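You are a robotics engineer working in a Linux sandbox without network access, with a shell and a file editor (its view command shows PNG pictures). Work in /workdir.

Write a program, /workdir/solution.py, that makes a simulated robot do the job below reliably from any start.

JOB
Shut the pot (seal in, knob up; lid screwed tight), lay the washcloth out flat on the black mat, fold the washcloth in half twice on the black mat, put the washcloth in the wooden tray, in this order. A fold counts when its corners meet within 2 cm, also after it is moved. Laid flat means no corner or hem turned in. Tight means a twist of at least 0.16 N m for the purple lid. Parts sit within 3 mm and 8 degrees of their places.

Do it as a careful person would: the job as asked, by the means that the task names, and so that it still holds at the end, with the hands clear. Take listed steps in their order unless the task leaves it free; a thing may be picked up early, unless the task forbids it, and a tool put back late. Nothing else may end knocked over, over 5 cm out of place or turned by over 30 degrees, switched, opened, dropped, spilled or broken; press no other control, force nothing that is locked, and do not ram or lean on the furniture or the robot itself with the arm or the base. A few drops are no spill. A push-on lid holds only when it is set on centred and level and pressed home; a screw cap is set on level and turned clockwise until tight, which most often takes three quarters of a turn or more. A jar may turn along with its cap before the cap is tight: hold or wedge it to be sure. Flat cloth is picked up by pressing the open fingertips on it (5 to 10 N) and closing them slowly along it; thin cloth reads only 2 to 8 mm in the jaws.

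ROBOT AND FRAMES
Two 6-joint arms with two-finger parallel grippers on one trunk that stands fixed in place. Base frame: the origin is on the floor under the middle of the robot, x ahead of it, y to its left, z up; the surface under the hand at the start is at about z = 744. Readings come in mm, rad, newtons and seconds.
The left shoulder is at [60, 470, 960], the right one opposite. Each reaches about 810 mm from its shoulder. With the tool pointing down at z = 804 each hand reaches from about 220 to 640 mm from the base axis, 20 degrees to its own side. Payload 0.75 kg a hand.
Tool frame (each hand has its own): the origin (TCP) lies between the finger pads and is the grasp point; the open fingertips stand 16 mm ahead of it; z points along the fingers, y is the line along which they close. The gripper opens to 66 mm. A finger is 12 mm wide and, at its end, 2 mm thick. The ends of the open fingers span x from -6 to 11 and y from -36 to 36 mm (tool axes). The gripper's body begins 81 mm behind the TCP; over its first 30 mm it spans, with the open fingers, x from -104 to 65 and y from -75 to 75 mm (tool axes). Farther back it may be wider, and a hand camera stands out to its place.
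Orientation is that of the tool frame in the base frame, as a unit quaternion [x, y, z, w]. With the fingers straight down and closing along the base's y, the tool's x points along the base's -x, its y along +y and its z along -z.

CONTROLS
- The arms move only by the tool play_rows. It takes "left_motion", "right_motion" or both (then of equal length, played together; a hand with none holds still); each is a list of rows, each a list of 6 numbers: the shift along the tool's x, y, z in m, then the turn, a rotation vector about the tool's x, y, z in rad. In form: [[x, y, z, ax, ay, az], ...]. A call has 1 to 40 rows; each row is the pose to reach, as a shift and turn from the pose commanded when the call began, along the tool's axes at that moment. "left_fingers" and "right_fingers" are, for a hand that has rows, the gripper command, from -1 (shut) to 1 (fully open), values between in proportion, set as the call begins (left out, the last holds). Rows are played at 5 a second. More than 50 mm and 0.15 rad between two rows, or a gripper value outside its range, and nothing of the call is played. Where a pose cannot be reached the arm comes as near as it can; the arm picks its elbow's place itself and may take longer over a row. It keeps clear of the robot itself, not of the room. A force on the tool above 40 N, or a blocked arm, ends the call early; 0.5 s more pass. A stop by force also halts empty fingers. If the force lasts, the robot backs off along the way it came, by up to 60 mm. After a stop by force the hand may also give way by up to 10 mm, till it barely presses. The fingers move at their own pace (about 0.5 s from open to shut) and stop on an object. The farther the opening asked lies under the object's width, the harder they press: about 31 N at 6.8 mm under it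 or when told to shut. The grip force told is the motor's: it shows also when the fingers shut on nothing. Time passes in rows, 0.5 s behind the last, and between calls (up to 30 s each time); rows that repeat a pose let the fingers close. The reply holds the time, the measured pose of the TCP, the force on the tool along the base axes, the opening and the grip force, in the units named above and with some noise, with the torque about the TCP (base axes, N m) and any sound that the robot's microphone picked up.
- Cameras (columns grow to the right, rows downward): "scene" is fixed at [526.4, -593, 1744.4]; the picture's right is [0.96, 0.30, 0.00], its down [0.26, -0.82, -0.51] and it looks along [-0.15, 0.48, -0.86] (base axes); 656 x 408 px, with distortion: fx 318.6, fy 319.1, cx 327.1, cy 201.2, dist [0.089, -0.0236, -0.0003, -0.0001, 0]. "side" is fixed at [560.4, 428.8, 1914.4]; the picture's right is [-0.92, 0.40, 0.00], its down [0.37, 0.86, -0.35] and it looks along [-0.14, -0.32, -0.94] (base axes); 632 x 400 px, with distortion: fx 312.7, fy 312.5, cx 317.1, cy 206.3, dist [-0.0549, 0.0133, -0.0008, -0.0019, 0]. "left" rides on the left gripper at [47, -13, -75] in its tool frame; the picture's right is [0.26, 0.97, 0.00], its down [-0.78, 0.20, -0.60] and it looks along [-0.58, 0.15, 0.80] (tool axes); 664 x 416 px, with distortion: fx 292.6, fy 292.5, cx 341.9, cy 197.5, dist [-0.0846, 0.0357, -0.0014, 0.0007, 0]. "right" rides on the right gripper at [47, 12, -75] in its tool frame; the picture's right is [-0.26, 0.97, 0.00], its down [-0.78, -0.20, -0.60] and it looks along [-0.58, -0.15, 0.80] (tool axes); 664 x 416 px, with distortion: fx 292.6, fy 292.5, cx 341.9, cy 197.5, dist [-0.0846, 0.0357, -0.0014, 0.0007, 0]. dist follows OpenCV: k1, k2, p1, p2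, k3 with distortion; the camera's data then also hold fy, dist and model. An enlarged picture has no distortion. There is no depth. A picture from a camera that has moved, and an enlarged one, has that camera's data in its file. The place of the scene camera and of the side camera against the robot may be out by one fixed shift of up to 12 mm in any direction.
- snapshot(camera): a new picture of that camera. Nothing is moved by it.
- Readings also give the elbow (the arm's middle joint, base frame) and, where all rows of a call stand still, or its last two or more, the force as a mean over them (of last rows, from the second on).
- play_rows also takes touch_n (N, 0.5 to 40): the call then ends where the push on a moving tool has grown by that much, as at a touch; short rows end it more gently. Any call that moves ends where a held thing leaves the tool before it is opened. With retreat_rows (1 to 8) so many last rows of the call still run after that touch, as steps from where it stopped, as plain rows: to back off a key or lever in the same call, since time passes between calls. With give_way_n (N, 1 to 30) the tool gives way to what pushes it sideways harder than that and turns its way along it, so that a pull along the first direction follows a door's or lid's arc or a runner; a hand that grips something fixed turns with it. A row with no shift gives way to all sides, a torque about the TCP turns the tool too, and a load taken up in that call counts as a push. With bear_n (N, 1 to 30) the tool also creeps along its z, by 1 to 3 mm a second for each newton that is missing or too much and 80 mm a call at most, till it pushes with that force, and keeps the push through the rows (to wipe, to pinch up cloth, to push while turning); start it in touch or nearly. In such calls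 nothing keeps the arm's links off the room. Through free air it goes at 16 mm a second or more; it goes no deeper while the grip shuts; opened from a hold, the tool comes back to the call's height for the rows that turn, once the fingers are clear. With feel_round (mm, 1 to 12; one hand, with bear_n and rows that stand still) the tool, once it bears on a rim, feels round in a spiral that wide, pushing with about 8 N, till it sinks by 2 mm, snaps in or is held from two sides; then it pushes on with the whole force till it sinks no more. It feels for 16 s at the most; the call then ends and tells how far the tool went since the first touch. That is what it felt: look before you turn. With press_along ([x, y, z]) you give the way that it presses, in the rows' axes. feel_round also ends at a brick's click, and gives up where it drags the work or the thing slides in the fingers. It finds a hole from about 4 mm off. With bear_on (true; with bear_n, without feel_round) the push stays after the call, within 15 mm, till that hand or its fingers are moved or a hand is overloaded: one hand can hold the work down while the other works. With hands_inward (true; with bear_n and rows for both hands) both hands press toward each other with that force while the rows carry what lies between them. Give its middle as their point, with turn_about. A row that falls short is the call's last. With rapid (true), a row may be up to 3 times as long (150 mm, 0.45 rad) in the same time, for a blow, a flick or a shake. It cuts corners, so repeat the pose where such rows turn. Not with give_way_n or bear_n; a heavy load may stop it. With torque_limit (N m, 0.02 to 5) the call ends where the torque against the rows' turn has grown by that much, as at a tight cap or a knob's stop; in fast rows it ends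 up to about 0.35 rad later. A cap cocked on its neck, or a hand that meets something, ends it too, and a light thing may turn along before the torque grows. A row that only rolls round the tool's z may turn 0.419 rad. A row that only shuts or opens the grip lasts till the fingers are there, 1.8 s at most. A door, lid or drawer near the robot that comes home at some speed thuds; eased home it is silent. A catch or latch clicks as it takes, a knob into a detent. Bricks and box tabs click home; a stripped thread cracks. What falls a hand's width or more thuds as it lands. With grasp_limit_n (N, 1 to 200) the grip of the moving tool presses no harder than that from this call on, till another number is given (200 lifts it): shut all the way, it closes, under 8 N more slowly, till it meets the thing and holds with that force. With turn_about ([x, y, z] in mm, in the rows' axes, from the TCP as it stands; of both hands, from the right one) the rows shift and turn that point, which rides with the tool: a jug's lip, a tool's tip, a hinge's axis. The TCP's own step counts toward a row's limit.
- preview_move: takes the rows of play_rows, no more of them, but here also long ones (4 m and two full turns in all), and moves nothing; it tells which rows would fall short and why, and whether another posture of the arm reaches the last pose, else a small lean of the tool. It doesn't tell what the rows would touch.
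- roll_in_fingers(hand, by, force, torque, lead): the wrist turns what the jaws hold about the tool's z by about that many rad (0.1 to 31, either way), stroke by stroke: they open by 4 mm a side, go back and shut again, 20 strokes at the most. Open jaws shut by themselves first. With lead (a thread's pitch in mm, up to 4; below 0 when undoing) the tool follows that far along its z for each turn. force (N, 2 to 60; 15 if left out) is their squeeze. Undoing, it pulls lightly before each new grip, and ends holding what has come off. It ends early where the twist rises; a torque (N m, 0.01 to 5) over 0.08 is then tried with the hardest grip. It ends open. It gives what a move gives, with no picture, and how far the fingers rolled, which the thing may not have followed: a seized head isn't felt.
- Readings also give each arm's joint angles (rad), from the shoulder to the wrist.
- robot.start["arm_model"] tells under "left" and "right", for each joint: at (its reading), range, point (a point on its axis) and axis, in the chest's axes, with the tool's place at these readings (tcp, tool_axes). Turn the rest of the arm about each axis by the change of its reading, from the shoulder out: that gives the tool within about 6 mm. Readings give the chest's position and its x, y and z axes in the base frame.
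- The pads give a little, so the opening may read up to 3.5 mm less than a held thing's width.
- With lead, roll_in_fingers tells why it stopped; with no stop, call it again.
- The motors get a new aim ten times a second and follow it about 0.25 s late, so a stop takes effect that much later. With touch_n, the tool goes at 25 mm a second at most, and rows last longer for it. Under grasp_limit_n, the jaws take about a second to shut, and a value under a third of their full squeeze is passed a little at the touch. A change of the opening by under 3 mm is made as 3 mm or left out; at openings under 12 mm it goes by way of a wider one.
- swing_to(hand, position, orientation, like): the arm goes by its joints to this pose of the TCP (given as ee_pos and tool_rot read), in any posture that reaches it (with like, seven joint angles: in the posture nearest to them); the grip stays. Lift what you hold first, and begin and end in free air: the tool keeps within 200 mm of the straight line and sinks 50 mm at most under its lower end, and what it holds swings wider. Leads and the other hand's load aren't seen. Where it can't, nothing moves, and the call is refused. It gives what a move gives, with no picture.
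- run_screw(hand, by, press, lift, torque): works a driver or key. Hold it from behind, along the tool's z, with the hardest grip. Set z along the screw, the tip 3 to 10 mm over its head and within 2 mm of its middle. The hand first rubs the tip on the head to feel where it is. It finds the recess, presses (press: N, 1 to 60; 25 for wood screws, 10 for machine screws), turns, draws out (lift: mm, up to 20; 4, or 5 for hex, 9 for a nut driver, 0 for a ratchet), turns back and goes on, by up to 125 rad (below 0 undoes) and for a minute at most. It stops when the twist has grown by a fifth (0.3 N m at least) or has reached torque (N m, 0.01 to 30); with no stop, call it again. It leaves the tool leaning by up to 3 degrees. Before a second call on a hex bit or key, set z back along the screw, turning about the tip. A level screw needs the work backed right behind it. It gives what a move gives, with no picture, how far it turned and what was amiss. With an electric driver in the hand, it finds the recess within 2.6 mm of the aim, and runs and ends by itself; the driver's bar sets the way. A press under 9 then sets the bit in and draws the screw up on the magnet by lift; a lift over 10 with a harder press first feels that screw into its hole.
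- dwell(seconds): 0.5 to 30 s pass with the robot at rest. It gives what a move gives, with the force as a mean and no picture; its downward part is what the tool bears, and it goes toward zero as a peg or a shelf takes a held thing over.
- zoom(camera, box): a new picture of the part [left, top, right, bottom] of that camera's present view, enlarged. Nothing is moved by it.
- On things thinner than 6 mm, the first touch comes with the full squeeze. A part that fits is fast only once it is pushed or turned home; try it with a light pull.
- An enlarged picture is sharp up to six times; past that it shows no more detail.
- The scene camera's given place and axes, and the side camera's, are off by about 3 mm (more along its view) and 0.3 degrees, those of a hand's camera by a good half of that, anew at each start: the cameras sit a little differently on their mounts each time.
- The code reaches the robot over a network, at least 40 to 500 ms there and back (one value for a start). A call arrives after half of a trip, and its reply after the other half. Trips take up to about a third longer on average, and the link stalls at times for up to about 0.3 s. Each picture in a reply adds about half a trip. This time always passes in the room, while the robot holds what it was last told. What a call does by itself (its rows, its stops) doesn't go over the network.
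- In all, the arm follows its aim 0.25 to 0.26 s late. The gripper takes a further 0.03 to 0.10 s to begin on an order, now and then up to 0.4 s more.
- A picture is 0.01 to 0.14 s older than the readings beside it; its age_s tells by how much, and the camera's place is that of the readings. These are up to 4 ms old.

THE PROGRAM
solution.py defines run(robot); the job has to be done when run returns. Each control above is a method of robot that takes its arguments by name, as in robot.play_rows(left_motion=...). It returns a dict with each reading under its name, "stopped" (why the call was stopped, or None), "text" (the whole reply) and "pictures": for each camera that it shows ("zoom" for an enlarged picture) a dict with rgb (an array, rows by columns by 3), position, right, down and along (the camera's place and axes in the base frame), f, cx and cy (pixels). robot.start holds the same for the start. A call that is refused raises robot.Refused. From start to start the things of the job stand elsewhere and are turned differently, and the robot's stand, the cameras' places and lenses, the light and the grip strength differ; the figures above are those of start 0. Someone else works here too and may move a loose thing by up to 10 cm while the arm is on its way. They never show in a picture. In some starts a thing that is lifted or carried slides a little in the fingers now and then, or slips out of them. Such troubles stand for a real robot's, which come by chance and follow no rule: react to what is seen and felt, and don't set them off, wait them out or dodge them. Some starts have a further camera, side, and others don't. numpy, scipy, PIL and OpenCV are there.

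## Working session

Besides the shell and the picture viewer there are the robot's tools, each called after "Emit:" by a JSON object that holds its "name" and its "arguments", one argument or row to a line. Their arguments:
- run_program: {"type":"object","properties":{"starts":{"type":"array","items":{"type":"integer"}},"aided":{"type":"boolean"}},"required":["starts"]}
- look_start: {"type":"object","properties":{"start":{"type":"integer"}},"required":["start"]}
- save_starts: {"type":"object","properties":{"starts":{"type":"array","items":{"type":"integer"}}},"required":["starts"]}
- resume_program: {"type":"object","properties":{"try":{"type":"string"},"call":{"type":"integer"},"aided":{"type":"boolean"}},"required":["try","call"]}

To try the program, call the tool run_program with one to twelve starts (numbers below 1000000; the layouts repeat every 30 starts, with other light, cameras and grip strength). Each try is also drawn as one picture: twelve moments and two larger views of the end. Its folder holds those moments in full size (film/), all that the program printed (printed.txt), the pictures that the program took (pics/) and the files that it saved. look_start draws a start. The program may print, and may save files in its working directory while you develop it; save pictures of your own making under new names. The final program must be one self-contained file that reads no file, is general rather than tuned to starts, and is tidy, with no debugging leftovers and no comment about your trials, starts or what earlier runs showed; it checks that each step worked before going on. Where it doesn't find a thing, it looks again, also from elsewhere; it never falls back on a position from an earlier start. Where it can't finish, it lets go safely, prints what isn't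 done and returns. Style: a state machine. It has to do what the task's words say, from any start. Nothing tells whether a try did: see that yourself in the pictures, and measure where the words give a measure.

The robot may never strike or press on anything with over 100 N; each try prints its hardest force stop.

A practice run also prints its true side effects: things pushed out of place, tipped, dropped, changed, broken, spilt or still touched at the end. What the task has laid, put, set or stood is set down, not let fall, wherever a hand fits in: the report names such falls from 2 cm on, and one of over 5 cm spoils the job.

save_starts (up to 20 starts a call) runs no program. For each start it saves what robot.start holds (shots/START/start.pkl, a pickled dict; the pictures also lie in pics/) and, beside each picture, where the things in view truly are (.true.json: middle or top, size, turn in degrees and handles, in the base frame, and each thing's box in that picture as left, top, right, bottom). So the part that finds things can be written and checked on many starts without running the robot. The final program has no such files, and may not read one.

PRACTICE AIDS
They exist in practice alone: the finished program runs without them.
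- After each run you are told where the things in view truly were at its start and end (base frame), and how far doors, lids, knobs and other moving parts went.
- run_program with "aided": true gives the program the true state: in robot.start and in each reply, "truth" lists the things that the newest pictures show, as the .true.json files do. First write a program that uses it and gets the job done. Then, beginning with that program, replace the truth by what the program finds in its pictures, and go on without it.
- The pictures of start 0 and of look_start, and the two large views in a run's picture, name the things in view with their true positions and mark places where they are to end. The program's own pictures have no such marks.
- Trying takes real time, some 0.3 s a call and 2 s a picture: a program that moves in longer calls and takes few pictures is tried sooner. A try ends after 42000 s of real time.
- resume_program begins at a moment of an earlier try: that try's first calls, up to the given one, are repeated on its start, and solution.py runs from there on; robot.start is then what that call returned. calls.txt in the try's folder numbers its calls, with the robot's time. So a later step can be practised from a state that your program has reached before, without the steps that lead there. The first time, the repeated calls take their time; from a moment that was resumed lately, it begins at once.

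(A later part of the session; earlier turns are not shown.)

```bash
cd /workdir && cat src/70_hand.py src/60_clothview.py src/62_tray.py
```

```text
def stance(nip, z, yaw, lean=(0.0, 0.0)):
    """Where a hand's nip is, over the mat; which way its camera looks; which way, and how far, its fingers point out."""
    return np.r_[nip[:2], z, yaw, lean]


def stance_pose(at, nip):
    axes = tool_axes(at[3], length(at[4:]), bearing(at[4:]))
    return Pose(at[:3] + MAT_Z * UP - axes @ nip, axes)


class Pinch:
    """A planned pinch. A scoop has one fingertip on the cloth and the other beside its edge, which it slips under."""

    def __init__(self, landing, opening, inward, draw=(0.0, 0.0), press=6.0):
        """The hand presses on its fingertips and draws them along before it shuts them."""
        self.stance, self.opening, self.inward, self.press = landing, opening, inward, press
        self.draw = at_height(draw, 0.0)
        self.nip = lowest_nip(landing[4:] @ heading(landing[3]))

    @property
    def pose(self):
        return stance_pose(self.stance, self.nip)


class Hand:
    """An arm that pinches and carries cloth, led by stances."""

    # The inner fingertip lands this far inside the hem: any deeper, and the hem is pinched double and stays creased.
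    SCOOP_DEPTH, SCOOP_MARGIN, SCOOP_DRAW = 19.0, 6.5, 7.0
    TIP_DEPTH, FULL_DEPTH = 16.0, 24.5
    # Between fingertips any closer together, the cloth is too stiff to buckle.
    RIDGE_OPENING = 44.0

    def __init__(self, arm):
        self.arm = arm
        self.stance = None
        self.pinch = None
        self.nip = lowest_nip(0.0)

    @property
    def place(self):
        pose = self.arm.pose
        return pose.p + pose.R @ self.nip

    @property
    def holds(self):
        return self.pinch is not None and self.arm.opening > 0.15

    def pose(self, at):
        """The stance's pose, turned back, leaning out or back and at last drawn in as reach demands."""
        azimuth = self.arm.azimuth(at)
        at, outward = np.r_[at[:3], np.clip(at[3], azimuth - 2.65, azimuth + 2.65), at[4:]], heading(azimuth)
        for drawn in np.arange(0, 200, 8):
            for lean in sorted(np.arange(-0.6, 1.55 - at[4:] @ outward, 0.03), key=abs):
                pose = stance_pose(at + np.r_[-drawn * outward, 0, 0, lean * outward], self.nip)
                if self.arm.reaches(pose, self.arm.STRETCH - 5):
                    return pose
        raise Trouble(f"the {self.arm.name} hand cannot carry the cloth there")

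    def level_stance(self, place, z, yaws, freedom, pitch=0.0, roll=np.zeros(2)):
        """The stance with both fingertips level at place but for roll, near this pitch and one of these yaws.

        None if it is out of reach."""
        choices = []
        for yaw in yaws:
            yaw = self.arm.azimuth(place) + wrap(yaw - self.arm.azimuth(place))
            for change in np.arange(-freedom, freedom + 0.01, 0.1):
                for tilt in sorted(np.arange(-0.6, 0.9, 0.05), key=lambda tilt: abs(tilt - pitch - 0.01)):
                    side = across(heading(yaw + change))
                    choice = stance(place, z, yaw + change, tilt * heading(yaw + change) + (roll @ side) * side)
                    if self.arm.reaches(stance_pose(choice, lowest_nip(tilt)), self.arm.STRETCH + 15):
                        cost = tilt ** 2 + 2 * change ** 2 + 0.02 * abs(yaw - self.arm.azimuth(place))
                        choices.append((cost, len(choices), choice))
                        break
        return min(choices)[2] if choices else None

    def plan_scoop(self, spot, floor, ways=(-1, 1), depth=SCOOP_DEPTH, layers=1, pitch=0.0, margin=SCOOP_MARGIN):
        """Shuts across this spot of the cloth's outline, with the outer fingertip rolled down to the floor.

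        On a fold the inner fingertip is kept where it landed, or it would drag the top layer along."""
        opening, inward, thickness = depth + margin, spot.inward, layers * CLOTH_THICKNESS
        middle = spot.place + (depth - opening / 2) * inward
        yaws = [bearing(inward) + way * np.pi / 2 for way in ways]
        landing = self.level_stance(middle, floor + 0.5 + thickness / 2, yaws, 0.4, pitch, thickness / opening * inward)
        if landing is None:
            return None
        inner = across(heading(landing[3]))
        inner *= np.sign(inner @ inward)
        return Pinch(landing, opening, inward, (self.SCOOP_DRAW if layers <= 1 else opening / 2) * inner)

    def plan_ridge(self, spot, depth, z, way, pitch=0.0):
        """Shuts along the rim, so that the cloth rises in a ridge. way is 1 with the camera looking inwards, else -1."""
        landing = self.level_stance(spot.place + depth * spot.inward, z, [bearing(way * spot.inward)], 0.1, pitch)
        return None if landing is None else Pinch(landing, self.RIDGE_OPENING, spot.inward)

    def plan_stroke(self, place, z, draw, press, freedom=0.4):
        """Presses the nearly shut fingertips on the cloth and draws them along, broadside on."""
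        landing = self.level_stance(place, z, [bearing(draw) + way * np.pi / 2 for way in (-1, 1)], freedom)
        return None if landing is None else Pinch(landing, 0.0, -unit(draw), draw, press)


class Hem:
    """A hem that both hands hold by its scooped corners.

    Its axis is the bearing from the right hand to the left. A hand's flip tells how far the cloth has swung
    over under it: SAME_FACE as it was scooped, HANGING, or TURNED_OVER."""

    SAME_FACE, HANGING, TURNED_OVER = -1.0, 0.0, 1.0

    def __init__(self, corners, ways):
        """ways: for each hand, which way this hem ran from its corner when that was scooped."""
        self.width = CLOTH_SIDE
        self.sides, self.yaws, self.twists = {}, {}, {}
        for hand, way in ways.items():
            corner, pinch = corners[hand], hand.pinch
            side = self.sides[hand] = np.sign(across(way) @ corner.inward)
            self.width -= max((pinch.stance[:2] - corner.place) @ way, 8.0)
            self.yaws[hand] = pinch.stance[3] - bearing(pinch.inward) + side * np.pi / 2
            self.twists[hand] = side * np.clip(np.arcsin(np.clip(way @ pinch.inward, -1, 1)), 0.0, 1.1)

    def stances(self, middle, z, axis, flips=HANGING):
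        found = {}
        for hand, twist in self.twists.items():
            hanging = wrap(self.yaws[hand] + axis + (hand.arm.side + 1) * np.pi / 2)
            flip = flips[hand] if isinstance(flips, dict) else flips
            found[hand] = stance(middle + hand.arm.side * self.width / 2 * heading(axis), z, hanging + flip * twist)
        return found

    def trailing(self):
        """The flips with which the cloth lies to the right of the axis."""
        return {hand: self.SAME_FACE if side == hand.arm.side else self.TURNED_OVER
                for hand, side in self.sides.items()}


class Hands:
    """What both hands do with cloth."""

    GRIP, LOOSE = 30.0, 26.0

    def __init__(self, rig):
        self.rig = rig
        self.left, self.right = self.both = Hand(rig.left), Hand(rig.right)

    def hover(self, pinches):
        """Brings each open hand over the place of its pinch, a little back so that its camera sees that."""
        if None in pinches.values():
            raise Trouble("the cloth is out of reach")
        paths = {}
        for hand, pinch in pinches.items():
            goal = pinch.pose
            above = within_reach(hand.arm, goal.shifted(at_height(-20 * heading(pinch.stance[3]), 10.0) - 62 * goal.R[:, 2]))
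            paths[hand.arm] = [halfway(hand.arm, hand.arm.pose, above), above]
        if self.rig.move(paths, openings={arm: FULL_OPENING for arm in paths}, rest=2):
            raise Trouble("the hand did not get to the cloth")

    def land(self, pinches):
        """Presses the open fingertips down for each hand's pinch, all at once."""
        if None in pinches.values():
            raise Trouble("the cloth is out of reach")
        approach, landing = {}, {}
        for hand, pinch in pinches.items():
            arm, goal = hand.arm, pinch.pose
            pressed = arm.pushing(goal, -pinch.press * UP)
            above = goal.shifted(10 * UP - 22 * goal.R[:, 2])
            approach[arm] = [halfway(arm, arm.pose, above), above, arm.pushing(goal, 12 * UP), arm.pushing(goal, 5 * UP)]
            landing[arm] = [arm.pushing(goal, 2 * UP), goal, pressed, pressed.shifted(pinch.draw)]
        if (self.rig.move(approach, openings={hand.arm: pinch.opening for hand, pinch in pinches.items()}, rest=1)
                or self.rig.move(landing, speed=30, rest=1, touching=True)):
            raise Trouble("the hand did not get to the cloth")

    def stroke(self, strokes):
        """Lands the fingertips, draws them along and lifts them."""
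        self.hover(strokes)
        self.land(strokes)
        for hand, s in strokes.items(): log("  stroked", hand.arm.name, s.stance[:3], "by", hand.place - MAT_Z * UP - s.stance[:3], hand.arm.force)  # DEV
        self.rig.move({hand.arm: within_reach(hand.arm, hand.arm.pose.shifted(40 * UP)) for hand in strokes}, speed=80)

    def pinch(self, pinches):
        """Lands the fingertips and shuts them."""
        self.land(pinches)
        for hand, pinch in pinches.items():
            hand.pinch, hand.nip = pinch, pinch.nip
            log("  landed", hand.arm.name, pinch.stance[:3], "off", hand.place - pinch.stance[:3] - MAT_Z * UP, "yaw", np.degrees(pinch.stance[3]), "lean", np.degrees(pinch.stance[4:]), "roll", np.degrees(hand.arm.pose.R[:2, 2] @ pinch.inward), hand.arm.force)  # DEV
        self.rig.shut([hand.arm for hand in pinches], self.GRIP)
        for hand, pinch in pinches.items():
            hand.stance = np.r_[hand.place - MAT_Z * UP, pinch.stance[3:]]
            log("  shut", hand.arm.name, hand.arm.opening, "moved", hand.stance[:3] - pinch.stance[:3], "roll", np.degrees(hand.arm.pose.R[:2, 2] @ pinch.inward), hand.arm.force)  # DEV
        peek(self.rig, [hand.arm for hand in pinches])  # DEV

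    def carry(self, stops, speed=150.0, rest=1):
        """Leads the hands, in step, through the stops; each stop gives their stances."""
        hands = list(stops[0])
        goals = {hand.arm: [] for hand in hands}
        for stop in stops:
            changes = np.array([stop[hand] - hand.stance for hand in hands])
            steps = int(max(np.abs(changes[:, :3]).max() / 60, np.abs(changes[:, 3:]).max() / 0.4)) + 1
            for hand in hands:
                goals[hand.arm] += [hand.pose(s) for s in np.linspace(hand.stance, stop[hand], steps + 1)[1:]]
                hand.stance = stop[hand]
        stopped = self.rig.move(goals, speed=speed, rest=rest, openings=dict.fromkeys(goals, 0), grasp_limit_n=200)
        for hand in hands: log("  carried", hand.arm.name, hand.arm.opening, hand.place - MAT_Z * UP, "off", hand.place - hand.stance[:3] - MAT_Z * UP, "yaw", np.degrees(hand.stance[3]), "tilt", np.degrees(tilt_of(hand.arm.pose.R)))  # DEV
        if stopped or not all(hand.holds for hand in hands):
            raise Trouble("the cloth slipped or the hand was stopped")

    def raised(self, hands, z):
        return {hand: np.r_[hand.stance[:2], z, hand.stance[3:]] for hand in hands}

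    def release(self, hands, opening=32.0):
        """Opens the fingers and lifts them off the cloth; then opens them wide, so that no fold stays wedged in them."""
        arms = [hand.arm for hand in hands]
        self.rig.still(arms, 2, {arm: opening for arm in arms})
        for hand in hands:
            hand.pinch = None
        for rise, width in ((16, opening), (45, FULL_OPENING)):
            self.rig.move({arm: within_reach(arm, arm.pose.shifted(rise * UP)) for arm in arms},
                          speed=80, openings=dict.fromkeys(arms, width))

    def lay_corners(self, hands, outward, z):
        """Lets the scooped corners go and brushes each over at this height, across the fingers and outwards."""
        self.rig.still([hand.arm for hand in hands], 2, {hand.arm: self.LOOSE for hand in hands})
        paths = {}
        for hand in hands:
            hand.pinch = None
            way = across(heading(hand.stance[3]))
            way *= np.sign(way @ outward)
            low = z + abs(hand.arm.pose.R[2, 1]) * self.LOOSE / 2
            paths[hand.arm] = [hand.pose(np.r_[hand.stance[:2] + distance * way, height, hand.stance[3:]])
                               for distance, height in ((4, low), (20, low), (24, low + 60))]
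        self.rig.move(paths, speed=70)

    def slip_under(self, hand, holder, end, width):
        """Takes both layers at the open corner of a folded end, whose other corner the holder has scooped.

        A fingertip only rides over a lower layer that lies flat. So the holder raises the hem, and the leaning hand
        puts one finger under it and follows it to the corner. end has its origin at the holder's corner."""
        arm, roll, wide, entry, last = hand.arm, 0.55, 52.0, 55.0, width - 25

        def under(along, depth=12.0, z=2.0, opening=wide):
            """The lower fingertip is this deep under the hem."""
            return stance(end.place([along, -depth - opening / 2 * np.cos(roll)]),
                          z + (opening / 2 + 2) * np.sin(roll), end.yaw, -roll * end.axes[1])

        hand.nip = lowest_nip(0.0)
        self.carry([{holder: stance(holder.stance, 62, holder.stance[3], [0.3, 0.75] @ end.axes)}], 80)
        holder.stance = self.raised([holder], 20)[holder]
        way_in = [hand.pose(at) for at in (under(last, -60, 55), under(entry + 10, -35, 12), under(entry, -8))]
        if (self.rig.move({arm: way_in}, speed=120, rest=1, openings={arm: wide})
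                or self.rig.move({arm: hand.pose(under(entry))}, speed=40, rest=1)
                or self.rig.move({arm: hand.pose(under(last)), holder.arm: holder.pose(holder.stance)}, speed=50, rest=1)):
            raise Trouble("the finger did not get under the cloth")
        for opening in (wide * 2 / 3, wide / 3):
            hand.stance = under(last, opening=opening)
            self.rig.move({arm: hand.pose(hand.stance)}, openings={arm: opening}, rest=1)
        self.rig.shut([arm], self.GRIP)
        hand.pinch = Pinch(hand.stance, wide, -end.axes[1])
        log("  shut", arm.name, arm.opening, "off", hand.place - MAT_Z * UP - hand.stance[:3])  # DEV
        peek(self.rig, [arm])  # DEV

    def slip_out(self, hand, outward):
        """Opens the leaning hand a little and draws its lower finger out from under the hem."""
        self.rig.still([hand.arm], 2, {hand.arm: 14})
        hand.pinch = None
        self.rig.move({hand.arm: [hand.pose(hand.stance + np.r_[distance * outward, rise, 0, 0, 0])
                                  for distance, rise in ((25, 4), (35, 60))]}, speed=70)

    def set_down(self, mat):
        """Brings whatever is still held over the mat, lowers it there and lets go."""
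        empty = [hand for hand in self.both if hand.pinch is not None and not hand.holds]
        if empty:
            self.release(empty)
            park(self.rig, [hand.arm for hand in empty])
        hands = [hand for hand in self.both if hand.holds]
< truncated lines 273-314 >
...- points[0]) + 1e-9)
    return middle, direction, np.abs((points - middle) @ across(direction)).max()


def crossing(a, along_a, b, along_b):
    return a + along_a * ((b - a) @ across(along_b)) / (along_a @ across(along_b) + 1e-9)


class Spot:
    """A place on a straight stretch of the cloth's rim, and the way into the cloth from there."""

    def __init__(self, place, inward):
        self.place, self.inward = place, inward

    @staticmethod
    def between(first, second):
        """The middle of the side that runs anticlockwise from one corner to the other."""
        return Spot((first.place + second.place) / 2, across(unit(second.place - first.place)))

    def seen_in(self, view):
        """This spot, shifted in or out to where the rim lies in another view; None if that is not there."""
        offsets = view.outline[view.clear] - self.place
        depths = (offsets @ self.inward)[np.abs(offsets @ across(self.inward)) < 45]
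        depths = depths[np.abs(depths) < 22]
        return Spot(self.place + np.median(depths) * self.inward, self.inward) if len(depths) > 8 else None


class Edge(Spot):
    """A place on the cloth's outline."""

    def __init__(self, view, index):
        super().__init__(view.along(index, 0), across(unit(view.along(index, 16) - view.along(index, -16))))

    def seen_in(self, view):
        """The same edge in another view; None if it is not there."""
        distances = np.linalg.norm(view.outline - self.place, axis=1)
        edges = (Edge(view, index) for index in np.argsort(distances) if view.clear[index] and distances[index] < 22)
        return next((edge for edge in edges if edge.inward @ self.inward > 0.7), None)


class Corner:
    """A sharp bend of the cloth's outline.

    Its score tells how much it is like a flat corner of the hem, striped which leg the stripes run along,
    and gap how much of its tip is missing."""

    def __init__(self, view, index, span=np.arange(6, 35, 2)):
        lines = [fit_line(view.along(index, way * span)) for way in (1, -1)]
        self.view, self.index = view, index
        self.legs = np.array([line[1] for line in lines])
        self.angle = np.arccos(np.clip(self.legs[0] @ self.legs[1], -1, 1))
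        self.inward = unit(self.legs.sum(axis=0))
        self.place = crossing(*lines[0][:2], *lines[1][:2])
        self.gap = float(np.linalg.norm(view.outline - self.place, axis=1).min())
        if self.gap > 25:
            self.place, self.gap = view.outline[index], 25.0
        self.hems = [view.straight_run(index, way) for way in (1, -1)]
        square = abs(self.angle - np.pi / 2) < 0.35 and max(line[2] for line in lines) < 4
        patterns = [self.pattern(view, *legs) for legs in (self.legs, self.legs[::-1])]
        self.score = max(patterns) if square else 0.0
        self.striped = int(np.argmax(patterns))

    def seen_in(self, view):
        """The nearest corner like this one in another view, a true one if there is any; None if the cloth is gone."""
        for corners in (view.true_corners, view.corners):
            near = [c for c in corners if length(c.place - self.place) < 32 and c.inward @ self.inward > 0.6]
            if near:
                return min(near, key=lambda corner: length(corner.place - self.place))
        return self if np.linalg.norm(view.outline - self.place, axis=1).min() < 12 else None

    @property
    def tip(self):
        """The spot to scoop it by, across its very end."""
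        return Spot(self.place + (self.gap - 6) * (6 < self.gap < 25) * self.inward, self.inward)

    def leg_along(self, way):
        return int(np.argmax(self.legs @ way))

    def beside(self, leg, distance=22.0):
        """The spot on one of its hems, this far from the tip."""
        normal = across(self.legs[leg])
        return Spot(self.place + distance * self.legs[leg], normal * np.sign(normal @ self.inward))

    def pattern(self, view, along, other):
        """The share of a stripe along one hem that is white, less the share of white beside it."""
        def white(offsets):
            places = self.place + np.arange(6, 43, 4)[:, None, None] * along + np.array(offsets)[:, None] * other
            return view.at(view.stripes, places).mean()

        return max(white(stripe + np.array([-2, 0, 2])) - 2 * white(stripe + np.array([-21, -17, -13, 13, 17]))
                   for stripe in FIRST_STRIPE + np.array([-3, 0, 3]))


class SheetCorner(Corner):
    """The corner that lies farthest in a direction, from the hems' course beside it."""

    def __init__(self, view, direction):
        super().__init__(view, int(np.argmax(view.outline @ direction)), np.arange(16, 71, 2))

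    def seen_in(self, view):
        """This corner, shifted to where its hems lie in another view; None if the cloth is gone."""
        offsets, normals, misses = view.outline[view.clear] - self.place, across(self.legs), []
        for leg, normal in zip(self.legs, normals):
            beside = (offsets @ normal)[(np.abs(offsets @ leg - 32) < 16) & (np.abs(offsets @ normal) < 14)]
            if len(beside) < 5:
                return self if np.linalg.norm(view.outline - self.place, axis=1).min() < 15 else None
            misses.append(np.median(beside))
        shifted = copy(self)
        shifted.place = self.place + np.linalg.lstsq(normals, misses, rcond=0.3)[0]
        return shifted


class ClothView:
    """The cloth as pictures show it from above: what all of them have as cloth at height z."""

    def __init__(self, plan, pictures, z=CLOTH_Z):
        self.plan = plan
        quiet, _DEV['nodump'] = _DEV.get('nodump'), True  # DEV
        self.parts = [ClothView(plan, [picture], z) for picture in pictures] if len(pictures) > 1 else []
        _DEV['nodump'] = quiet  # DEV
        seen = np.array([plan.draw(picture, z, picture.hidden) < 0.5 for picture in pictures])
        masks, stripes = np.swapaxes([cloth_masks(plan.draw(picture, z), plan.step) for picture in pictures], 0, 1)
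        self.stripes = ((stripes & seen).sum(axis=0) / np.maximum(seen.sum(axis=0), 1)).astype(np.float32)
        self.unseen = cv2.dilate((~seen.any(axis=0)).astype(np.float32), disc(4 / plan.step))
        mask = (masks & seen).any(axis=0) & (masks | ~seen).all(axis=0)
        contours = cv2.findContours(mask.astype(np.uint8), cv2.RETR_EXTERNAL, cv2.CHAIN_APPROX_NONE)[0]
        contour = max(contours, key=cv2.contourArea, default=None)
        self.area = 0.0 if contour is None else cv2.contourArea(contour) * plan.step ** 2
        self.found = self.area > 1200
        self.corners = []
        if self.found:
            self.mask = cv2.drawContours(np.zeros(plan.shape, np.uint8), [contour], -1, 1, -1) > 0
            self.middle = plan.xy[self.mask].mean(axis=0)
            self.trace(plan.place(contour[:, 0]))
            self.corners = [Corner(self, index) for index in self.bends()]
        if not quiet: dump_view(self, pictures, seen, z)  # DEV

    def trace(self, points):
        """The outline, a point every 2 mm, anticlockwise."""
        if (across(points - self.middle) * (np.roll(points, -1, axis=0) - points)).sum() < 0:
            points = points[::-1]
        points = np.mean([np.roll(points, k, axis=0) for k in range(-1, 2)], axis=0)
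        run = np.r_[0, np.cumsum(np.linalg.norm(np.diff(points, axis=0, append=points[:1]), axis=1))]
        marks = np.arange(0, run[-1], 2.0)
        self.outline = np.column_stack([np.interp(marks, run[:-1], c, period=run[-1]) for c in points.T])
        self.clear = self.at(self.unseen, self.outline[None])[0] < 0.5

    def at(self, image, places):
        cells = self.plan.cell(places).astype(np.float32)
        return cv2.remap(image, cells[..., 0], cells[..., 1], cv2.INTER_LINEAR, borderMode=cv2.BORDER_REPLICATE)

    def along(self, index, distance):
        return self.outline[(index + np.round(np.asarray(distance) / 2).astype(int)) % len(self.outline)]

    def bends(self):
        """Where the outline is in clear view and turns outwards most sharply."""
        ahead = unit(np.roll(self.outline, -10, axis=0) - self.outline)
        behind = unit(self.outline - np.roll(self.outline, 10, axis=0))
        bend = np.arctan2((across(behind) * ahead).sum(axis=1), (behind * ahead).sum(axis=1))
        near = range(-10, 11)
        sharpest = bend >= np.max([np.roll(bend, k) for k in near], axis=0)
        return np.flatnonzero(sharpest & (bend > 0.8) & np.all([np.roll(self.clear, k) for k in near], axis=0))

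    def straight_run(self, index, way):
        """How far the outline runs on from a corner without a kink."""
        for distance in range(24, int(CLOTH_SIDE), 6):
            first, last = (self.along(index, way * np.array([start, start + 16])) for start in (8, distance))
            if (unit(first[1] - first[0]) @ unit(last[1] - last[0]) < 0.9
                    or not self.clear[(index + way * (distance + 16) // 2) % len(self.clear)]):
                break
        return distance + 6

    def bluntness(self, place, inward):
        """How broad the corner at place is 5 mm behind its very end, in the picture that shows it sharpest."""
        widths = []
        for part in (part for part in self.parts if part.found):
            distances = np.linalg.norm(part.outline - place, axis=1)
            if distances.min() < 20 and part.clear[distances < 20].all():
                near = part.outline[distances < 40]
                widths.append(np.ptp((near @ across(inward))[near @ inward < (near @ inward).min() + 5]))
        return min(widths, default=0.0)

    def top_tip(self, corner):
        """The tip of a folded cloth's top layer, from where its first stripe ends. corner's axes point out of the cloth."""
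        run, found = np.arange(-90.0, 35.0), []
        for (along, out), nearest in zip((corner.axes, corner.axes[::-1]), (-6, 24)):
            for slope in np.arange(-0.42, 0.43, 0.03):
                way, side = unit(along + slope * out), unit(out - slope * along)
                lines = corner.centre + np.arange(nearest - 68, nearest)[:, None, None] * side + run[:, None] * way
                white = self.at(self.stripes, lines)
                shares = np.convolve(white[:, run < -25].mean(axis=1), np.bartlett(13), "same")
                best = np.argmax(shares)
                end = lines[best, np.argmax(np.cumsum(white[best] - 0.6))]
                found.append((shares[best], end + (FIRST_STRIPE - 4) * side))
        return max(found, key=lambda tip: tip[0])[1]

    @property
    def true_corners(self):
        """The corners of the hem that show in this view or in one of its pictures, the clearest first."""
        found = []
        for corner in sorted(chain(self.corners, *(part.corners for part in self.parts)), key=lambda c: -c.score):
            if corner.score > 0.45 and all(length(corner.place - other.place) > 20 for other in found):
                found.append(corner)
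        return found


class Sheet:
    """The outline taken as a four-sided sheet: its corners anticlockwise from the far left, its sides and its fill."""

    def __init__(self, view):
        angle = wrap(np.radians(cv2.minAreaRect(view.outline.astype(np.float32))[2]), np.pi / 2)
        self.corners = [SheetCorner(view, heading(angle + (2 * k + 1) * np.pi / 4)) for k in range(4)]
        self.far_left, self.near_left, self.near_right, self.far_right = self.corners
        self.places = np.array([corner.place for corner in self.corners])
        self.middle, self.turn = self.places.mean(axis=0), angle
        self.sides = np.linalg.norm(self.places - np.roll(self.places, -1, axis=0), axis=1)
        self.fill = view.area / max(cv2.contourArea(self.places.astype(np.float32)), 1.0)
        self.gaps = np.array([corner.gap for corner in self.corners])
        self.shown, self.share = view.clear.mean(), view.area / CLOTH_SIDE ** 2
        self.bluntness = {corner: view.bluntness(corner.place, unit(self.middle - corner.place)) for corner in self.corners}
        log("sheet", self.middle, "sides", self.sides, "fill %.3f" % self.fill, "gaps", self.gaps, "share %.3f" % self.share, "blunt", np.array(list(self.bluntness.values())).round(), "turn", np.degrees(angle))  # DEV

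    def measures(self, depth, width, under, over, gap):
        """Whether it is a full rectangle of this depth and width, give or take."""
        misses = self.sides - [depth, width, depth, width]
        return bool(((-under < misses) & (misses < over)).all() and abs(self.fill - 1) < 0.05
                    and self.gaps.max() < gap and self.shown > 0.85)


def hanging_length(picture, tip):
    """How far the cloth hangs down from tip; 0 if it does not."""
    step = 2.0
    sideways = at_height(across(unit((tip - picture.pose.p)[:2])), 0.0)
    drops, offsets = np.arange(0, tip[2] - MAT_Z, step), np.arange(-200, 201, step)
    pixels = picture.project(tip - drops[:, None, None] * UP + offsets[:, None] * sideways)
    cloth = cloth_masks(picture.sample(pixels), step)[0]
    labels = cv2.connectedComponents(cloth.astype(np.uint8))[1]
    below = labels[(drops > 20) & (drops < 120)][:, np.abs(offsets) < 50]
    dump('hang', picture.sample(pixels, picture.rgb.astype(np.float32)) * (0.6 + 0.4 * cloth[..., None]))  # DEV
    if (below > 0).mean() < 0.15:
        return 0.0
    return float(drops[(labels == np.bincount(below[below > 0]).argmax()).any(axis=1)].max())


TRAY_HALF = np.array([168.0, 108.0])
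TRAY_WALL = 11.0
TRAY_FLOOR_Z, TRAY_RIM_Z = TABLE_Z + 6, TABLE_Z + 28


def is_wood(colour):
    return (colour[..., 0] < -0.5) & (np.abs(colour[..., 1] + 0.06) < 0.085)


def find_tray(pictures, mat):
    """The tray is the rectangle of wood that has table or mat all round; None if it does not show."""
    plan, z = Plan(mat.place([30, -330]), 330, 4), TRAY_RIM_Z - 8
    seen = np.array([plan.draw(picture, z, picture.hidden) < 0.5 for picture in pictures])
    colour = np.array([plan.draw(picture, z) for picture in pictures])
    wood, bare, seen = ((mask & seen).any(axis=0).astype(np.float32)
                        for mask in (is_wood(colour), is_table(colour) | is_mat(colour), seen))

    def share(image, mask):
        total, shown = (cv2.filter2D(i, -1, mask / np.float32(mask.sum()), borderType=cv2.BORDER_CONSTANT)
                        for i in (image, seen))
        return total / np.maximum(shown, 0.3)

    offsets = Plan([0, 0], 240, plan.step).xy
    best, best_score = None, 0.7
    for yaw in np.radians(np.arange(-90, 90, 3.0)):
        outside = (np.abs(Rectangle([0, 0], yaw).local(offsets)) - TRAY_HALF - TRAY_WALL).max(axis=2)
        score = share(wood - 2 * bare, outside < 0) + 0.5 * share(bare - wood, (outside > 0) & (outside < 20))
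        if score.max() > best_score:
            best, best_score = Rectangle(plan.xy.reshape(-1, 2)[score.argmax()], yaw), score.max()
    log("tray", best and best.centre, best and np.degrees(best.yaw), best_score)  # DEV
    return best
```

```bash
cd /workdir && cat src/30_arm.py && cat tools/br.py
```

```text
class Arm:
    """One arm: its geometry, its calibration and the play that friction gives its joints."""

    PLAY = np.array([1.2, 10.5, 6.5, 0.8, 3.2, 2.4]) / 1000
    STIFFNESS = np.array([72, 265, 227, 47, 78, 12]) * 1000.0
    # Joint offsets, sag, shoulder shift, link lengths, and the camera mount's turn and shift.
    SPREAD = np.r_[0.02, 0.015, 0.015, 0.06, 0.06, 0.08, [0.008] * 3, 10, 10, 5, 2.5, 2.5, [0.005] * 3, [1.5] * 3]
    # How far the wrist may be from the shoulder, and the elbow behind it.
    STRETCH, ELBOW_ROOM = 575.0, 100.0
    BODY = np.array([[x, y, z] for x, y in ((-104, -35), (-104, 35), (65, -40), (65, 40), (0, -75), (0, 75))
                     for z in (-81, -140)], float)

    def __init__(self, name, start):
        model = start["arm_model"][name]
        points = np.array(model["point"], float)
        self.name = name
        self.side = 1.0 if name == LEFT else -1.0
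        self.shoulder = np.array(start["chest position"]) + points[1]
        self.upper, self.fore = length(points[3] - points[1]), length(points[5] - points[3])
        self.hand = length(model["tcp"] - points[5])
        self.calibration = np.zeros(len(self.SPREAD))
        self.lag = np.zeros(6)
        self.strain = np.zeros(6)
        self.fingers = None
        self.walls = np.full(2, np.inf)
        self.read(start)
        self.mount = self.reading.inverse() @ Picture(start["pictures"][name]).pose

    def read(self, reply):
        rotation = Rotation.from_quat(reply[self.name + "_tool_rot"]).as_matrix()
        self.reading = Pose(reply[self.name + "_ee_pos"], rotation)
        self.opening = reply[self.name + "_opening"]
        self.force = np.array(reply.get(self.name + "_mean force", reply[self.name + "_force"]))
        self.moment = np.array(reply[self.name + "_moment"])

    @property
    def pose(self):
        return self.true_pose(self.reading)

    def wrist(self, pose):
        return pose.p - self.hand * pose.R[:, 2]

    def joints(self, pose):
        """The six joint axes, and a point on each, with the tool at this pose."""
        wrist = self.wrist(pose)
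        span = wrist - self.shoulder
        pitch = unit([-span[1], span[0], 0.0])
        distance = min(length(span), self.upper + self.fore - 1)
        bend = np.arccos((self.upper ** 2 + distance ** 2 - self.fore ** 2) / (2 * self.upper * distance))
        elbow = self.shoulder + self.upper * turn(-bend * pitch) @ unit(span)
        forearm = unit(wrist - elbow)
        axes = np.array([UP, pitch, pitch, forearm, unit(np.cross(forearm, pose.R[:, 2])), pose.R[:, 2]])
        return axes, np.array([self.shoulder, self.shoulder, elbow, wrist, wrist, wrist])

    def jacobian(self, pose):
        axes, points = self.joints(pose)
        return np.hstack([axes, np.cross(axes, pose.p - points)]).T

    def true_pose(self, reading, calibration=None, joints=None):
        x = self.calibration if calibration is None else calibration
        axes, points = joints or self.joints(reading)
        load = (points[3] + reading.p) / 2
        levers = (np.cross(load - points, -UP) * axes).sum(axis=1) / 400
        angles = x[:6] + np.array([0, x[6], x[7], x[8], x[8], 0]) * levers
        p, R = reading.p, reading.R
        for axis, point, angle in zip(axes[::-1], points[::-1], angles[::-1]):
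            joint = turn(axis * angle)
            p, R = point + joint @ (p - point), joint @ R
        return Pose(p + x[9:12] + x[12] * unit(points[2] - points[1]) + x[13] * axes[3], R)

    def reading_for(self, pose, rounds=3):
        reading = pose
        for _ in range(rounds):
            reading = reading @ self.true_pose(reading).inverse() @ pose
        return reading

    def true_mount(self, calibration=None):
        x = self.calibration if calibration is None else calibration
        return self.mount.twisted(x[14:20])

    def place_picture(self, picture):
        """Gives a picture from this hand its calibrated pose."""
        if not hasattr(picture, "reading"):
            picture.reading = picture.pose @ self.mount.inverse()
        picture.tool = self.true_pose(picture.reading)
        picture.pose = picture.tool @ self.true_mount()

    def calibrate(self, pictures, mat, reaches):
        """Fits the calibration to the mat's edges; returns how many edge points agree."""
        joints = [self.joints(picture.reading) for picture in pictures]
        for reach in reaches:
            matches = [mat.match_edge(picture, reach) for picture in pictures]

            def misses(x):
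                mount = self.true_mount(x)
                return np.concatenate([match.misses(self.true_pose(match.picture.reading, x, j) @ mount)
                                       for match, j in zip(matches, joints)])

            self.calibration = robust_fit(misses, self.SPREAD, self.calibration, max(1.5, reach / 8), rounds=3)
            for picture in pictures:
                self.place_picture(picture)
        errors = np.abs(misses(self.calibration))
        log("calibrate", self.name, len(errors), (errors < 1.5).sum(), np.median(errors).round(2), np.degrees(self.calibration[:9]), self.calibration[9:14], np.degrees(self.calibration[14:17]), self.calibration[17:])  # DEV
        return int((errors < 1.5).sum())

    def reaches(self, pose, stretch=STRETCH):
        body = pose.p + self.BODY @ pose.R.T
        if (length(self.wrist(pose) - self.shoulder) > stretch + 40
                or (body[:, :2] > self.walls - 8).any() or body[:, 2].min() < MAT_Z + 15):
            return False
        reading = self.reading_for(pose, 1)
        axes, points = self.joints(reading)
        elbow, span = points[2:4] - self.shoulder
        roll = np.arccos(np.clip(axes[4] @ reading.R[:, 1], -1, 1))
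        bend = np.arccos(axes[3] @ axes[5])
        return (length(span) < stretch and length(span[:2]) > 120
                and elbow[2] > 0.185 * self.upper and elbow[:2] @ unit(span[:2]) > -self.ELBOW_ROOM
                and 0.3 < bend < 2.05 and roll < 2.8 and axes[4] @ axes[1] > 0.3)

    def balls(self):
        """Centres and radii of balls that fill the arm as it stands."""
        pose = self.pose
        points = self.joints(pose)[1]
        chain = [(points[1], 70), (points[2], 65), (points[3], 60), (pose.p - 120 * pose.R[:, 2], 105),
                 (pose.p - 45 * pose.R[:, 2], 55), (pose.tip, 8 + self.opening / 2)]
        return [(a + (b - a) * t, r + (s - r) * t)
                for (a, r), (b, s) in zip(chain, chain[1:]) for t in np.linspace(0, 1, 8)]

    def azimuth(self, point):
        return bearing(np.asarray(point)[:2] - self.shoulder[:2])

    def roll(self, pose):
        """The hand's yaw, were it not leaning, from the arm's own heading."""
        upright = turn(tilt_of(pose.R) * unit(np.cross(pose.R[:, 2], -UP))) @ pose.R
        return wrap(bearing(-upright[:, 0]) - self.azimuth(pose.p))

    def pushing(self, pose, force):
        """The pose to aim at for the soft joints to push with this force at the fingertips of pose."""
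        jacobian = self.jacobian(pose)
        torques = jacobian.T @ np.r_[np.cross(pose.tip - pose.p, force), force]
        return pose.twisted(jacobian @ (torques / self.STIFFNESS))

    @property
    def aim(self):
        """Where the hand would be if it touched nothing."""
        return self.true_pose(self.reading.twisted(self.strain))

    @property
    def command(self):
        """What the motors were last told, as a reading."""
        free = self.reading.twisted(self.strain)
        return free.twisted(self.jacobian(free) @ self.lag)

    def rows(self, poses):
        """Rows that lead through these poses, with each joint's play taken up, and the play that is left."""
        previous, command = self.reading.twisted(self.strain), self.command
        lag, rows = self.lag, [np.zeros(6)]
        for pose in poses:
            reading = self.reading_for(pose)
            jacobian = self.jacobian(reading)
            change = np.linalg.lstsq(jacobian, previous.twist_to(reading), rcond=None)[0]
            lag = np.clip(lag + change * self.PLAY / 0.0006, -self.PLAY, self.PLAY)
            row = command.inverse() @ reading.twisted(jacobian @ lag)
            spin = rotation_vector(row.R)
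            spin += 2 * np.pi * unit(spin) * np.round((rows[-1][3:] - spin) @ unit(spin) / (2 * np.pi))
            step = np.r_[row.p / 1000, spin] - rows[-1]
            rows.append(rows[-1] + step / max(1, length(step[:3]) / 0.049, length(step[3:]) / 0.147))
            previous = reading
        return np.round(rows[1:], 5).tolist(), lag


class Rig:
    """The robot: calibrated moves and pictures."""

    def __init__(self, robot):
        self.robot = robot
        self.left, self.right = Arm(LEFT, robot.start), Arm(RIGHT, robot.start)
        self.arms = (self.left, self.right)
        self.first = {name: Picture(data) for name, data in robot.start["pictures"].items()}
        self.fixed = {name: picture.pose for name, picture in self.first.items() if name not in (LEFT, RIGHT)}
        self.reply = robot.start

    def other(self, arm):
        return self.right if arm is self.left else self.left

    def call(self, control, **arguments):
        try:
            self.reply = getattr(self.robot, control)(**arguments)
        except self.robot.Refused as refusal:
            raise Trouble(f"{control} was refused: {refusal}") from refusal
        note_reply(control, arguments, self.reply)  # DEV
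        if LEFT + "_ee_pos" in self.reply:
            for arm in self.arms:
                arm.read(self.reply)
        return self.reply

    def play(self, paths, openings=None, touching=False, **options):
        """Plays a pose a row for each arm in paths; returns why it stopped early, if it did."""
        count = max(len(path) for path in paths.values())
        for first in range(0, count, 40):
            arguments, lags, ends = dict(options), {}, {}
            for arm, path in paths.items():
                poses = (path + path[-1:] * (count - len(path)))[first:first + 40]
                arguments[arm.name + "_motion"], lags[arm] = arm.rows(poses)
                ends[arm] = arm.reading_for(poses[-1])
                if openings and arm in openings:
                    arguments[arm.name + "_fingers"] = float(np.clip(2 * openings[arm] / FULL_OPENING - 1, -1, 1))
            reply = self.call("play_rows", **arguments)
            stopped = reply["stopped"] or next((key for key in reply if "out of reach" in key), None)
            for arm in paths:
                note_lag(arm, lags[arm], ends[arm], paths[arm], touching or stopped)  # DEV
                if not stopped:
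                    arm.lag, arm.strain = lags[arm], touching * arm.reading.twist_to(ends[arm])
                elif "row's line" in stopped:
                    arm.lag = lags[arm]
                else:
                    arm.lag, arm.strain = np.zeros(6), np.zeros(6)
            if stopped:
                return stopped
        return None

    def move(self, goals, speed=170.0, rest=0, **options):
        """Leads each arm in straight legs through its goal or list of goals, all in step."""
        legs = {arm: [arm.aim] + (goal if isinstance(goal, list) else [goal]) for arm, goal in goals.items()}
        count = max(len(stops) for stops in legs.values())
        paths = {arm: [] for arm in goals}
        for k in range(1, count):
            starts = {arm: stops[min(k - 1, len(stops) - 1)] for arm, stops in legs.items()}
            twists = {arm: starts[arm].twist_to(stops[min(k, len(stops) - 1)]) for arm, stops in legs.items()}
            rows = max(max(length(t[3:]) / (speed / 5), length(t[:3]) / 0.12) for t in twists.values())
            rows = max(1, int(np.ceil(rows)))
            for arm in goals:
                paths[arm] += [starts[arm].twisted(twists[arm] * i / rows) for i in range(1, rows + 1)]
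        return self.play({arm: path + path[-1:] * rest for arm, path in paths.items()}, **options)

    def settle(self, arm, pose, tolerance=1.2, **options):
        """Moves the hand to pose and corrects what it falls short by."""
        for _ in range(3):
            stopped = self.move({arm: pose}, rest=2, **options)
            log("   settle", arm.pose.twist_to(pose)[3:], np.degrees(arm.pose.twist_to(pose)[:3]))  # DEV
            if stopped or length(arm.pose.p - pose.p) < tolerance:
                break
        return stopped

    def press(self, arm, pose, force):
        """Touches what the hand meets at about pose and presses straight down on it, till about that force is read."""
        stopped = self.move({arm: arm.pushing(pose, -2 * UP)}, speed=25, rest=2, touching=True)
        log("   press touch", arm.force, pose.twist_to(arm.pose)[3:])  # DEV
        pose, asked = pose.shifted((arm.pose.p[2] - pose.p[2]) * UP), 0.4 * force
        for _ in range(6):
            if stopped or force - arm.force[2] < 2.0:
                break
            stopped = self.move({arm: arm.pushing(pose, -asked * UP)}, speed=40, rest=2, touching=True)
            log("   press", asked, arm.force, pose.twist_to(arm.pose)[3:])  # DEV
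            asked += 0.55 * (force - arm.force[2])
        return stopped

    def ease(self, arms):
        """Takes the push off without moving the hands."""
        motions = {}
        for arm in arms:
            row = arm.command.inverse() @ arm.reading
            whole = np.r_[row.p / 1000, rotation_vector(row.R)]
            motions[arm.name + "_motion"] = [(whole * share).tolist() for share in (0.25, 0.5, 0.75, 1.0)]
            arm.lag, arm.strain = np.zeros(6), np.zeros(6)
        self.call("play_rows", **motions)

    def shut(self, arms, force=200, rows=3):
        """Shuts the fingers where they stand."""
        aims = {arm: arm.reading.twisted(arm.strain) for arm in arms}
        self.still(arms, rows, {arm: 0 for arm in arms}, grasp_limit_n=force)
        for arm in arms:
            arm.strain = arm.reading.twist_to(aims[arm])

    def still(self, arms, rows=1, openings=None, **options):
        """Rows that stand still, to work the fingers or to bear on something."""
        for arm in arms:
            options[arm.name + "_motion"] = [[0.0] * 6] * rows
            if openings and arm in openings:
                options[arm.name + "_fingers"] = float(np.clip(2 * openings[arm] / FULL_OPENING - 1, -1, 1))
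        return self.call("play_rows", **options)["stopped"]

    def look(self, camera, box=None):
        """A picture, enlarged if a box is given, with its calibrated pose."""
        if box is None:
            data = self.call("snapshot", camera=camera)["pictures"][camera]
        else:
            data = self.call("zoom", camera=camera, box=[int(round(v)) for v in box])["pictures"]["zoom"]
        picture = Picture(data, self.first[camera].table_colour)
        if camera in self.fixed:
            picture.pose = self.fixed[camera]
        else:
            getattr(self, camera).place_picture(picture)
        self.mark_hidden(camera, picture)
        note_picture(camera, picture)  # DEV
        return picture

    def mark_hidden(self, camera, picture):
        """Marks the pixels in which the robot itself shows."""
        picture.hidden = np.zeros(picture.rgb.shape[:2], np.float32)
        for arm in self.arms:
            if arm.name != camera:
                for centre, radius in arm.balls():
                    depth = (centre - picture.pose.p) @ picture.pose.R[:, 2]
                    if depth > radius:
                        pixel = picture.project(centre).astype(int).tolist()
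                        cv2.circle(picture.hidden, pixel, int(picture.focal[0] * radius / depth), 1.0, -1)
            elif arm.fingers is not None and arm.opening > FULL_OPENING / 2:
                pixels = np.indices(picture.size).T
                whole = self.first[camera].project(picture.pose.p + picture.rays(pixels), picture.pose)
                picture.hidden = np.fmax(picture.hidden, picture.sample(whole, arm.fingers))

    def look_at(self, camera, points):
        """The part of a camera's view that holds these points, enlarged."""
        first = self.first[camera]
        if camera in self.fixed:
            pose = self.fixed[camera]
        else:
            pose = getattr(self, camera).pose @ getattr(self, camera).true_mount()
        pixels = np.clip(first.project(points, pose), 0, first.size)
        low, high = pixels.min(axis=0), pixels.max(axis=0)
        if (high - low).min() < 12:
            return self.look(camera)
        return self.look(camera, np.r_[low, high])


# brief: one line per attempt
import sys,glob,re,numpy as np
S=dict(find_cloth='',judge_cloth='',groom='g',trail='T',stretch='S',lay='L',fold_once='\n   F1',fold_twice='F2',stow='ST',look_into_tray='',tidy='TIDY',survey='',look_into_pot='',insert_seal='seal',press_seal='p',centre_seal='CENTRE',set_lid_on='lid',turn_lid='t')
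for d in sorted(sum((glob.glob('/workdir/runs/%s*'%a) for a in sys.argv[1:]),[])):
    o=[d.split('/')[-1]]
    for l in open(d+'/log.txt'):
        m=re.search(r'^\[(\d+) (\d+)s\] +(.*)',l)
        if not m:
            if 'Error' in l: o.append(l.strip())
            continue
        n,t,r=m.groups()
        if r.startswith('STATE'):
            s=S[r.split()[1]]
            if s: o.append(s+('@'+n if s.strip() in('F1','F2','ST') else ''))
        elif r.startswith('TROUBLE'): o.append('!%s(%s)'%(n,' '.join(r.split()[2:])[-22:]))
        elif r.startswith('sheet'):
            sh=np.array(re.search(r'sides \[(.*?)\]',r)[1].split(),float).round().astype(int)
            if o[-1] in 'gL': o[-1]+=re.search(r'share (\S+)',r)[1][1:4]
        elif r.startswith('TAIL'):
            x=re.search(r'notch \[(.*?)\]',r); o.append('n%.0f'%np.linalg.norm(np.array(x[1].split(),float)) if x else 'n-')
        elif r.startswith('REL') and r.split()[1] in('fold1','tail','fold2','stowed'):
            k=r.split()[1]; g=lambda p:(re.search(p+r' (\S+)',r) or [0,''])[1]
            o.append('T'+g('TR-BR')+('t'+g('TL-BL') if k!='tail' else '')+('B%s =%s %s'%(g('BL-BR'),g('ALL'),sh) if k in('fold2','stowed') else ''))
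        elif r.startswith('SLIP'): o.append('s%d,%d'%tuple(np.array(re.search(r'\[(.*?)\]',r)[1].split(),float).round()))
        elif r.startswith(('END','HALT')): o.append(r+' %ss'%t)
        elif 'leant' in r: o.append('LEANT@'+n)
    print(' '.join(o))
```

```bash
cd /workdir && ./build && python3 -m pyflakes solution.py 2>&1 | head; awk 'length>125' solution.py | wc -l; nproc; free -g
```

```text
2272 solution.py
python3.13: No module named pyflakes
8
2
               total        used        free      shared  buff/cache   available
Mem:               3           0           3           0           0           3
Swap:              0           0           0
```

Emit:
{"name": "run_program", "arguments": {
  "starts": [100,102,114]
}}

```text
start 100: the program ran to its end; ended at 523 s after 262 calls; force stops 0; side effects: none; picture: runs/187_start100/film.png
truly, at the start (base frame, mm): body butter pot middle [437.0, 291.0, 766.0], turned 108.0 degrees; white seal middle [360.0, 431.0, 746.0], turned 111.0 degrees; purple lid middle [353.0, 353.0, 750.0], turned -166.0 degrees; washcloth middle [593.0, 368.0, 759.0], its own corners [[660.0, 384.0, 741.0], [661.0, 288.0, 741.0], [515.0, 401.0, 742.0], [548.0, 497.0, 741.0]], 30% lying open; black mat top [540.0, 0.0, 744.0], turned -90.0 degrees; cloth tray top [615.0, -400.0, 746.0], turned -83.0 degrees
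truly, at the end (base frame, mm): body butter pot middle [426.0, 291.0, 766.0], turned 83.0 degrees; white seal middle [426.0, 291.0, 792.0], turned 101.0 degrees; purple lid middle [426.0, 291.0, 793.0], turned 97.0 degrees; washcloth middle [568.0, -418.0, 750.0], its own corners [[617.0, -334.0, 749.0], [618.0, -338.0, 747.0], [624.0, -337.0, 758.0], [623.0, -335.0, 750.0]], 26% lying open; black mat top [540.0, 0.0, 744.0], turned -90.0 degrees; cloth tray top [615.0, -400.0, 746.0], turned -83.0 degrees; wooden tray middle [615.0, -400.0, 754.0], turned -83.0 degrees
Done.

start 102: the program ran to its end; ended at 704 s after 356 calls; force stops 0; side effects: none; picture: runs/187_start102/film.png
truly, at the start (base frame, mm): body butter pot middle [391.0, 278.0, 766.0], turned 90.0 degrees; white seal middle [386.0, 436.0, 746.0], turned -82.0 degrees; purple lid middle [470.0, 508.0, 750.0], turned -61.0 degrees; washcloth middle [575.0, 326.0, 755.0], its own corners [[622.0, 331.0, 745.0], [620.0, 248.0, 741.0], [535.0, 310.0, 741.0], [547.0, 486.0, 742.0]], 36% lying open; black mat top [540.0, 0.0, 744.0], turned -90.0 degrees; cloth tray top [584.0, -380.0, 746.0], turned -85.0 degrees
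truly, at the end (base frame, mm): body butter pot middle [383.0, 281.0, 766.0], turned 67.0 degrees; white seal middle [382.0, 282.0, 792.0], turned -134.0 degrees; purple lid middle [383.0, 281.0, 793.0], turned 154.0 degrees; washcloth middle [539.0, -382.0, 750.0], its own corners [[603.0, -304.0, 750.0], [601.0, -307.0, 748.0], [604.0, -313.0, 747.0], [602.0, -306.0, 755.0]], 26% lying open; black mat top [540.0, 0.0, 744.0], turned -90.0 degrees; cloth tray top [584.0, -380.0, 746.0], turned -85.0 degrees; wooden tray middle [584.0, -380.0, 754.0], turned -85.0 degrees
fold_twice: the second fold is not neat
Done.

start 114: the program ran to its end; ended at 245 s after 166 calls; force stops 0; side effects: none; picture: runs/187_start114/film.png
truly, at the start (base frame, mm): body butter pot middle [332.0, 393.0, 766.0], turned -32.0 degrees; white seal middle [302.0, 480.0, 746.0], turned 97.0 degrees; purple lid middle [416.0, 602.0, 750.0], turned 58.0 degrees; washcloth middle [567.0, 470.0, 764.0], its own corners [[575.0, 477.0, 741.0], [606.0, 374.0, 748.0], [503.0, 510.0, 741.0], [573.0, 600.0, 745.0]], 23% lying open; black mat top [490.0, 100.0, 744.0], turned -90.0 degrees; cloth tray top [522.0, -302.0, 746.0], turned -96.0 degrees; wooden tray middle [522.0, -302.0, 754.0], turned -96.0 degrees
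truly, at the end (base frame, mm): body butter pot middle [361.0, 390.0, 766.0], turned -62.0 degrees; white seal middle [360.0, 391.0, 795.0], turned 50.0 degrees; purple lid middle [416.0, 602.0, 750.0], turned 58.0 degrees; washcloth middle [567.0, 470.0, 764.0], its own corners [[575.0, 477.0, 741.0], [606.0, 374.0, 748.0], [503.0, 510.0, 741.0], [573.0, 600.0, 745.0]], 23% lying open; black mat top [490.0, 100.0, 744.0], turned -90.0 degrees; cloth tray top [522.0, -302.0, 746.0], turned -96.0 degrees; wooden tray middle [522.0, -302.0, 754.0], turned -96.0 degrees
centre_seal: the fingers did not close on the part
Not done: shut the pot; lay the washcloth flat; fold the washcloth twice; put the washcloth in the tray
```

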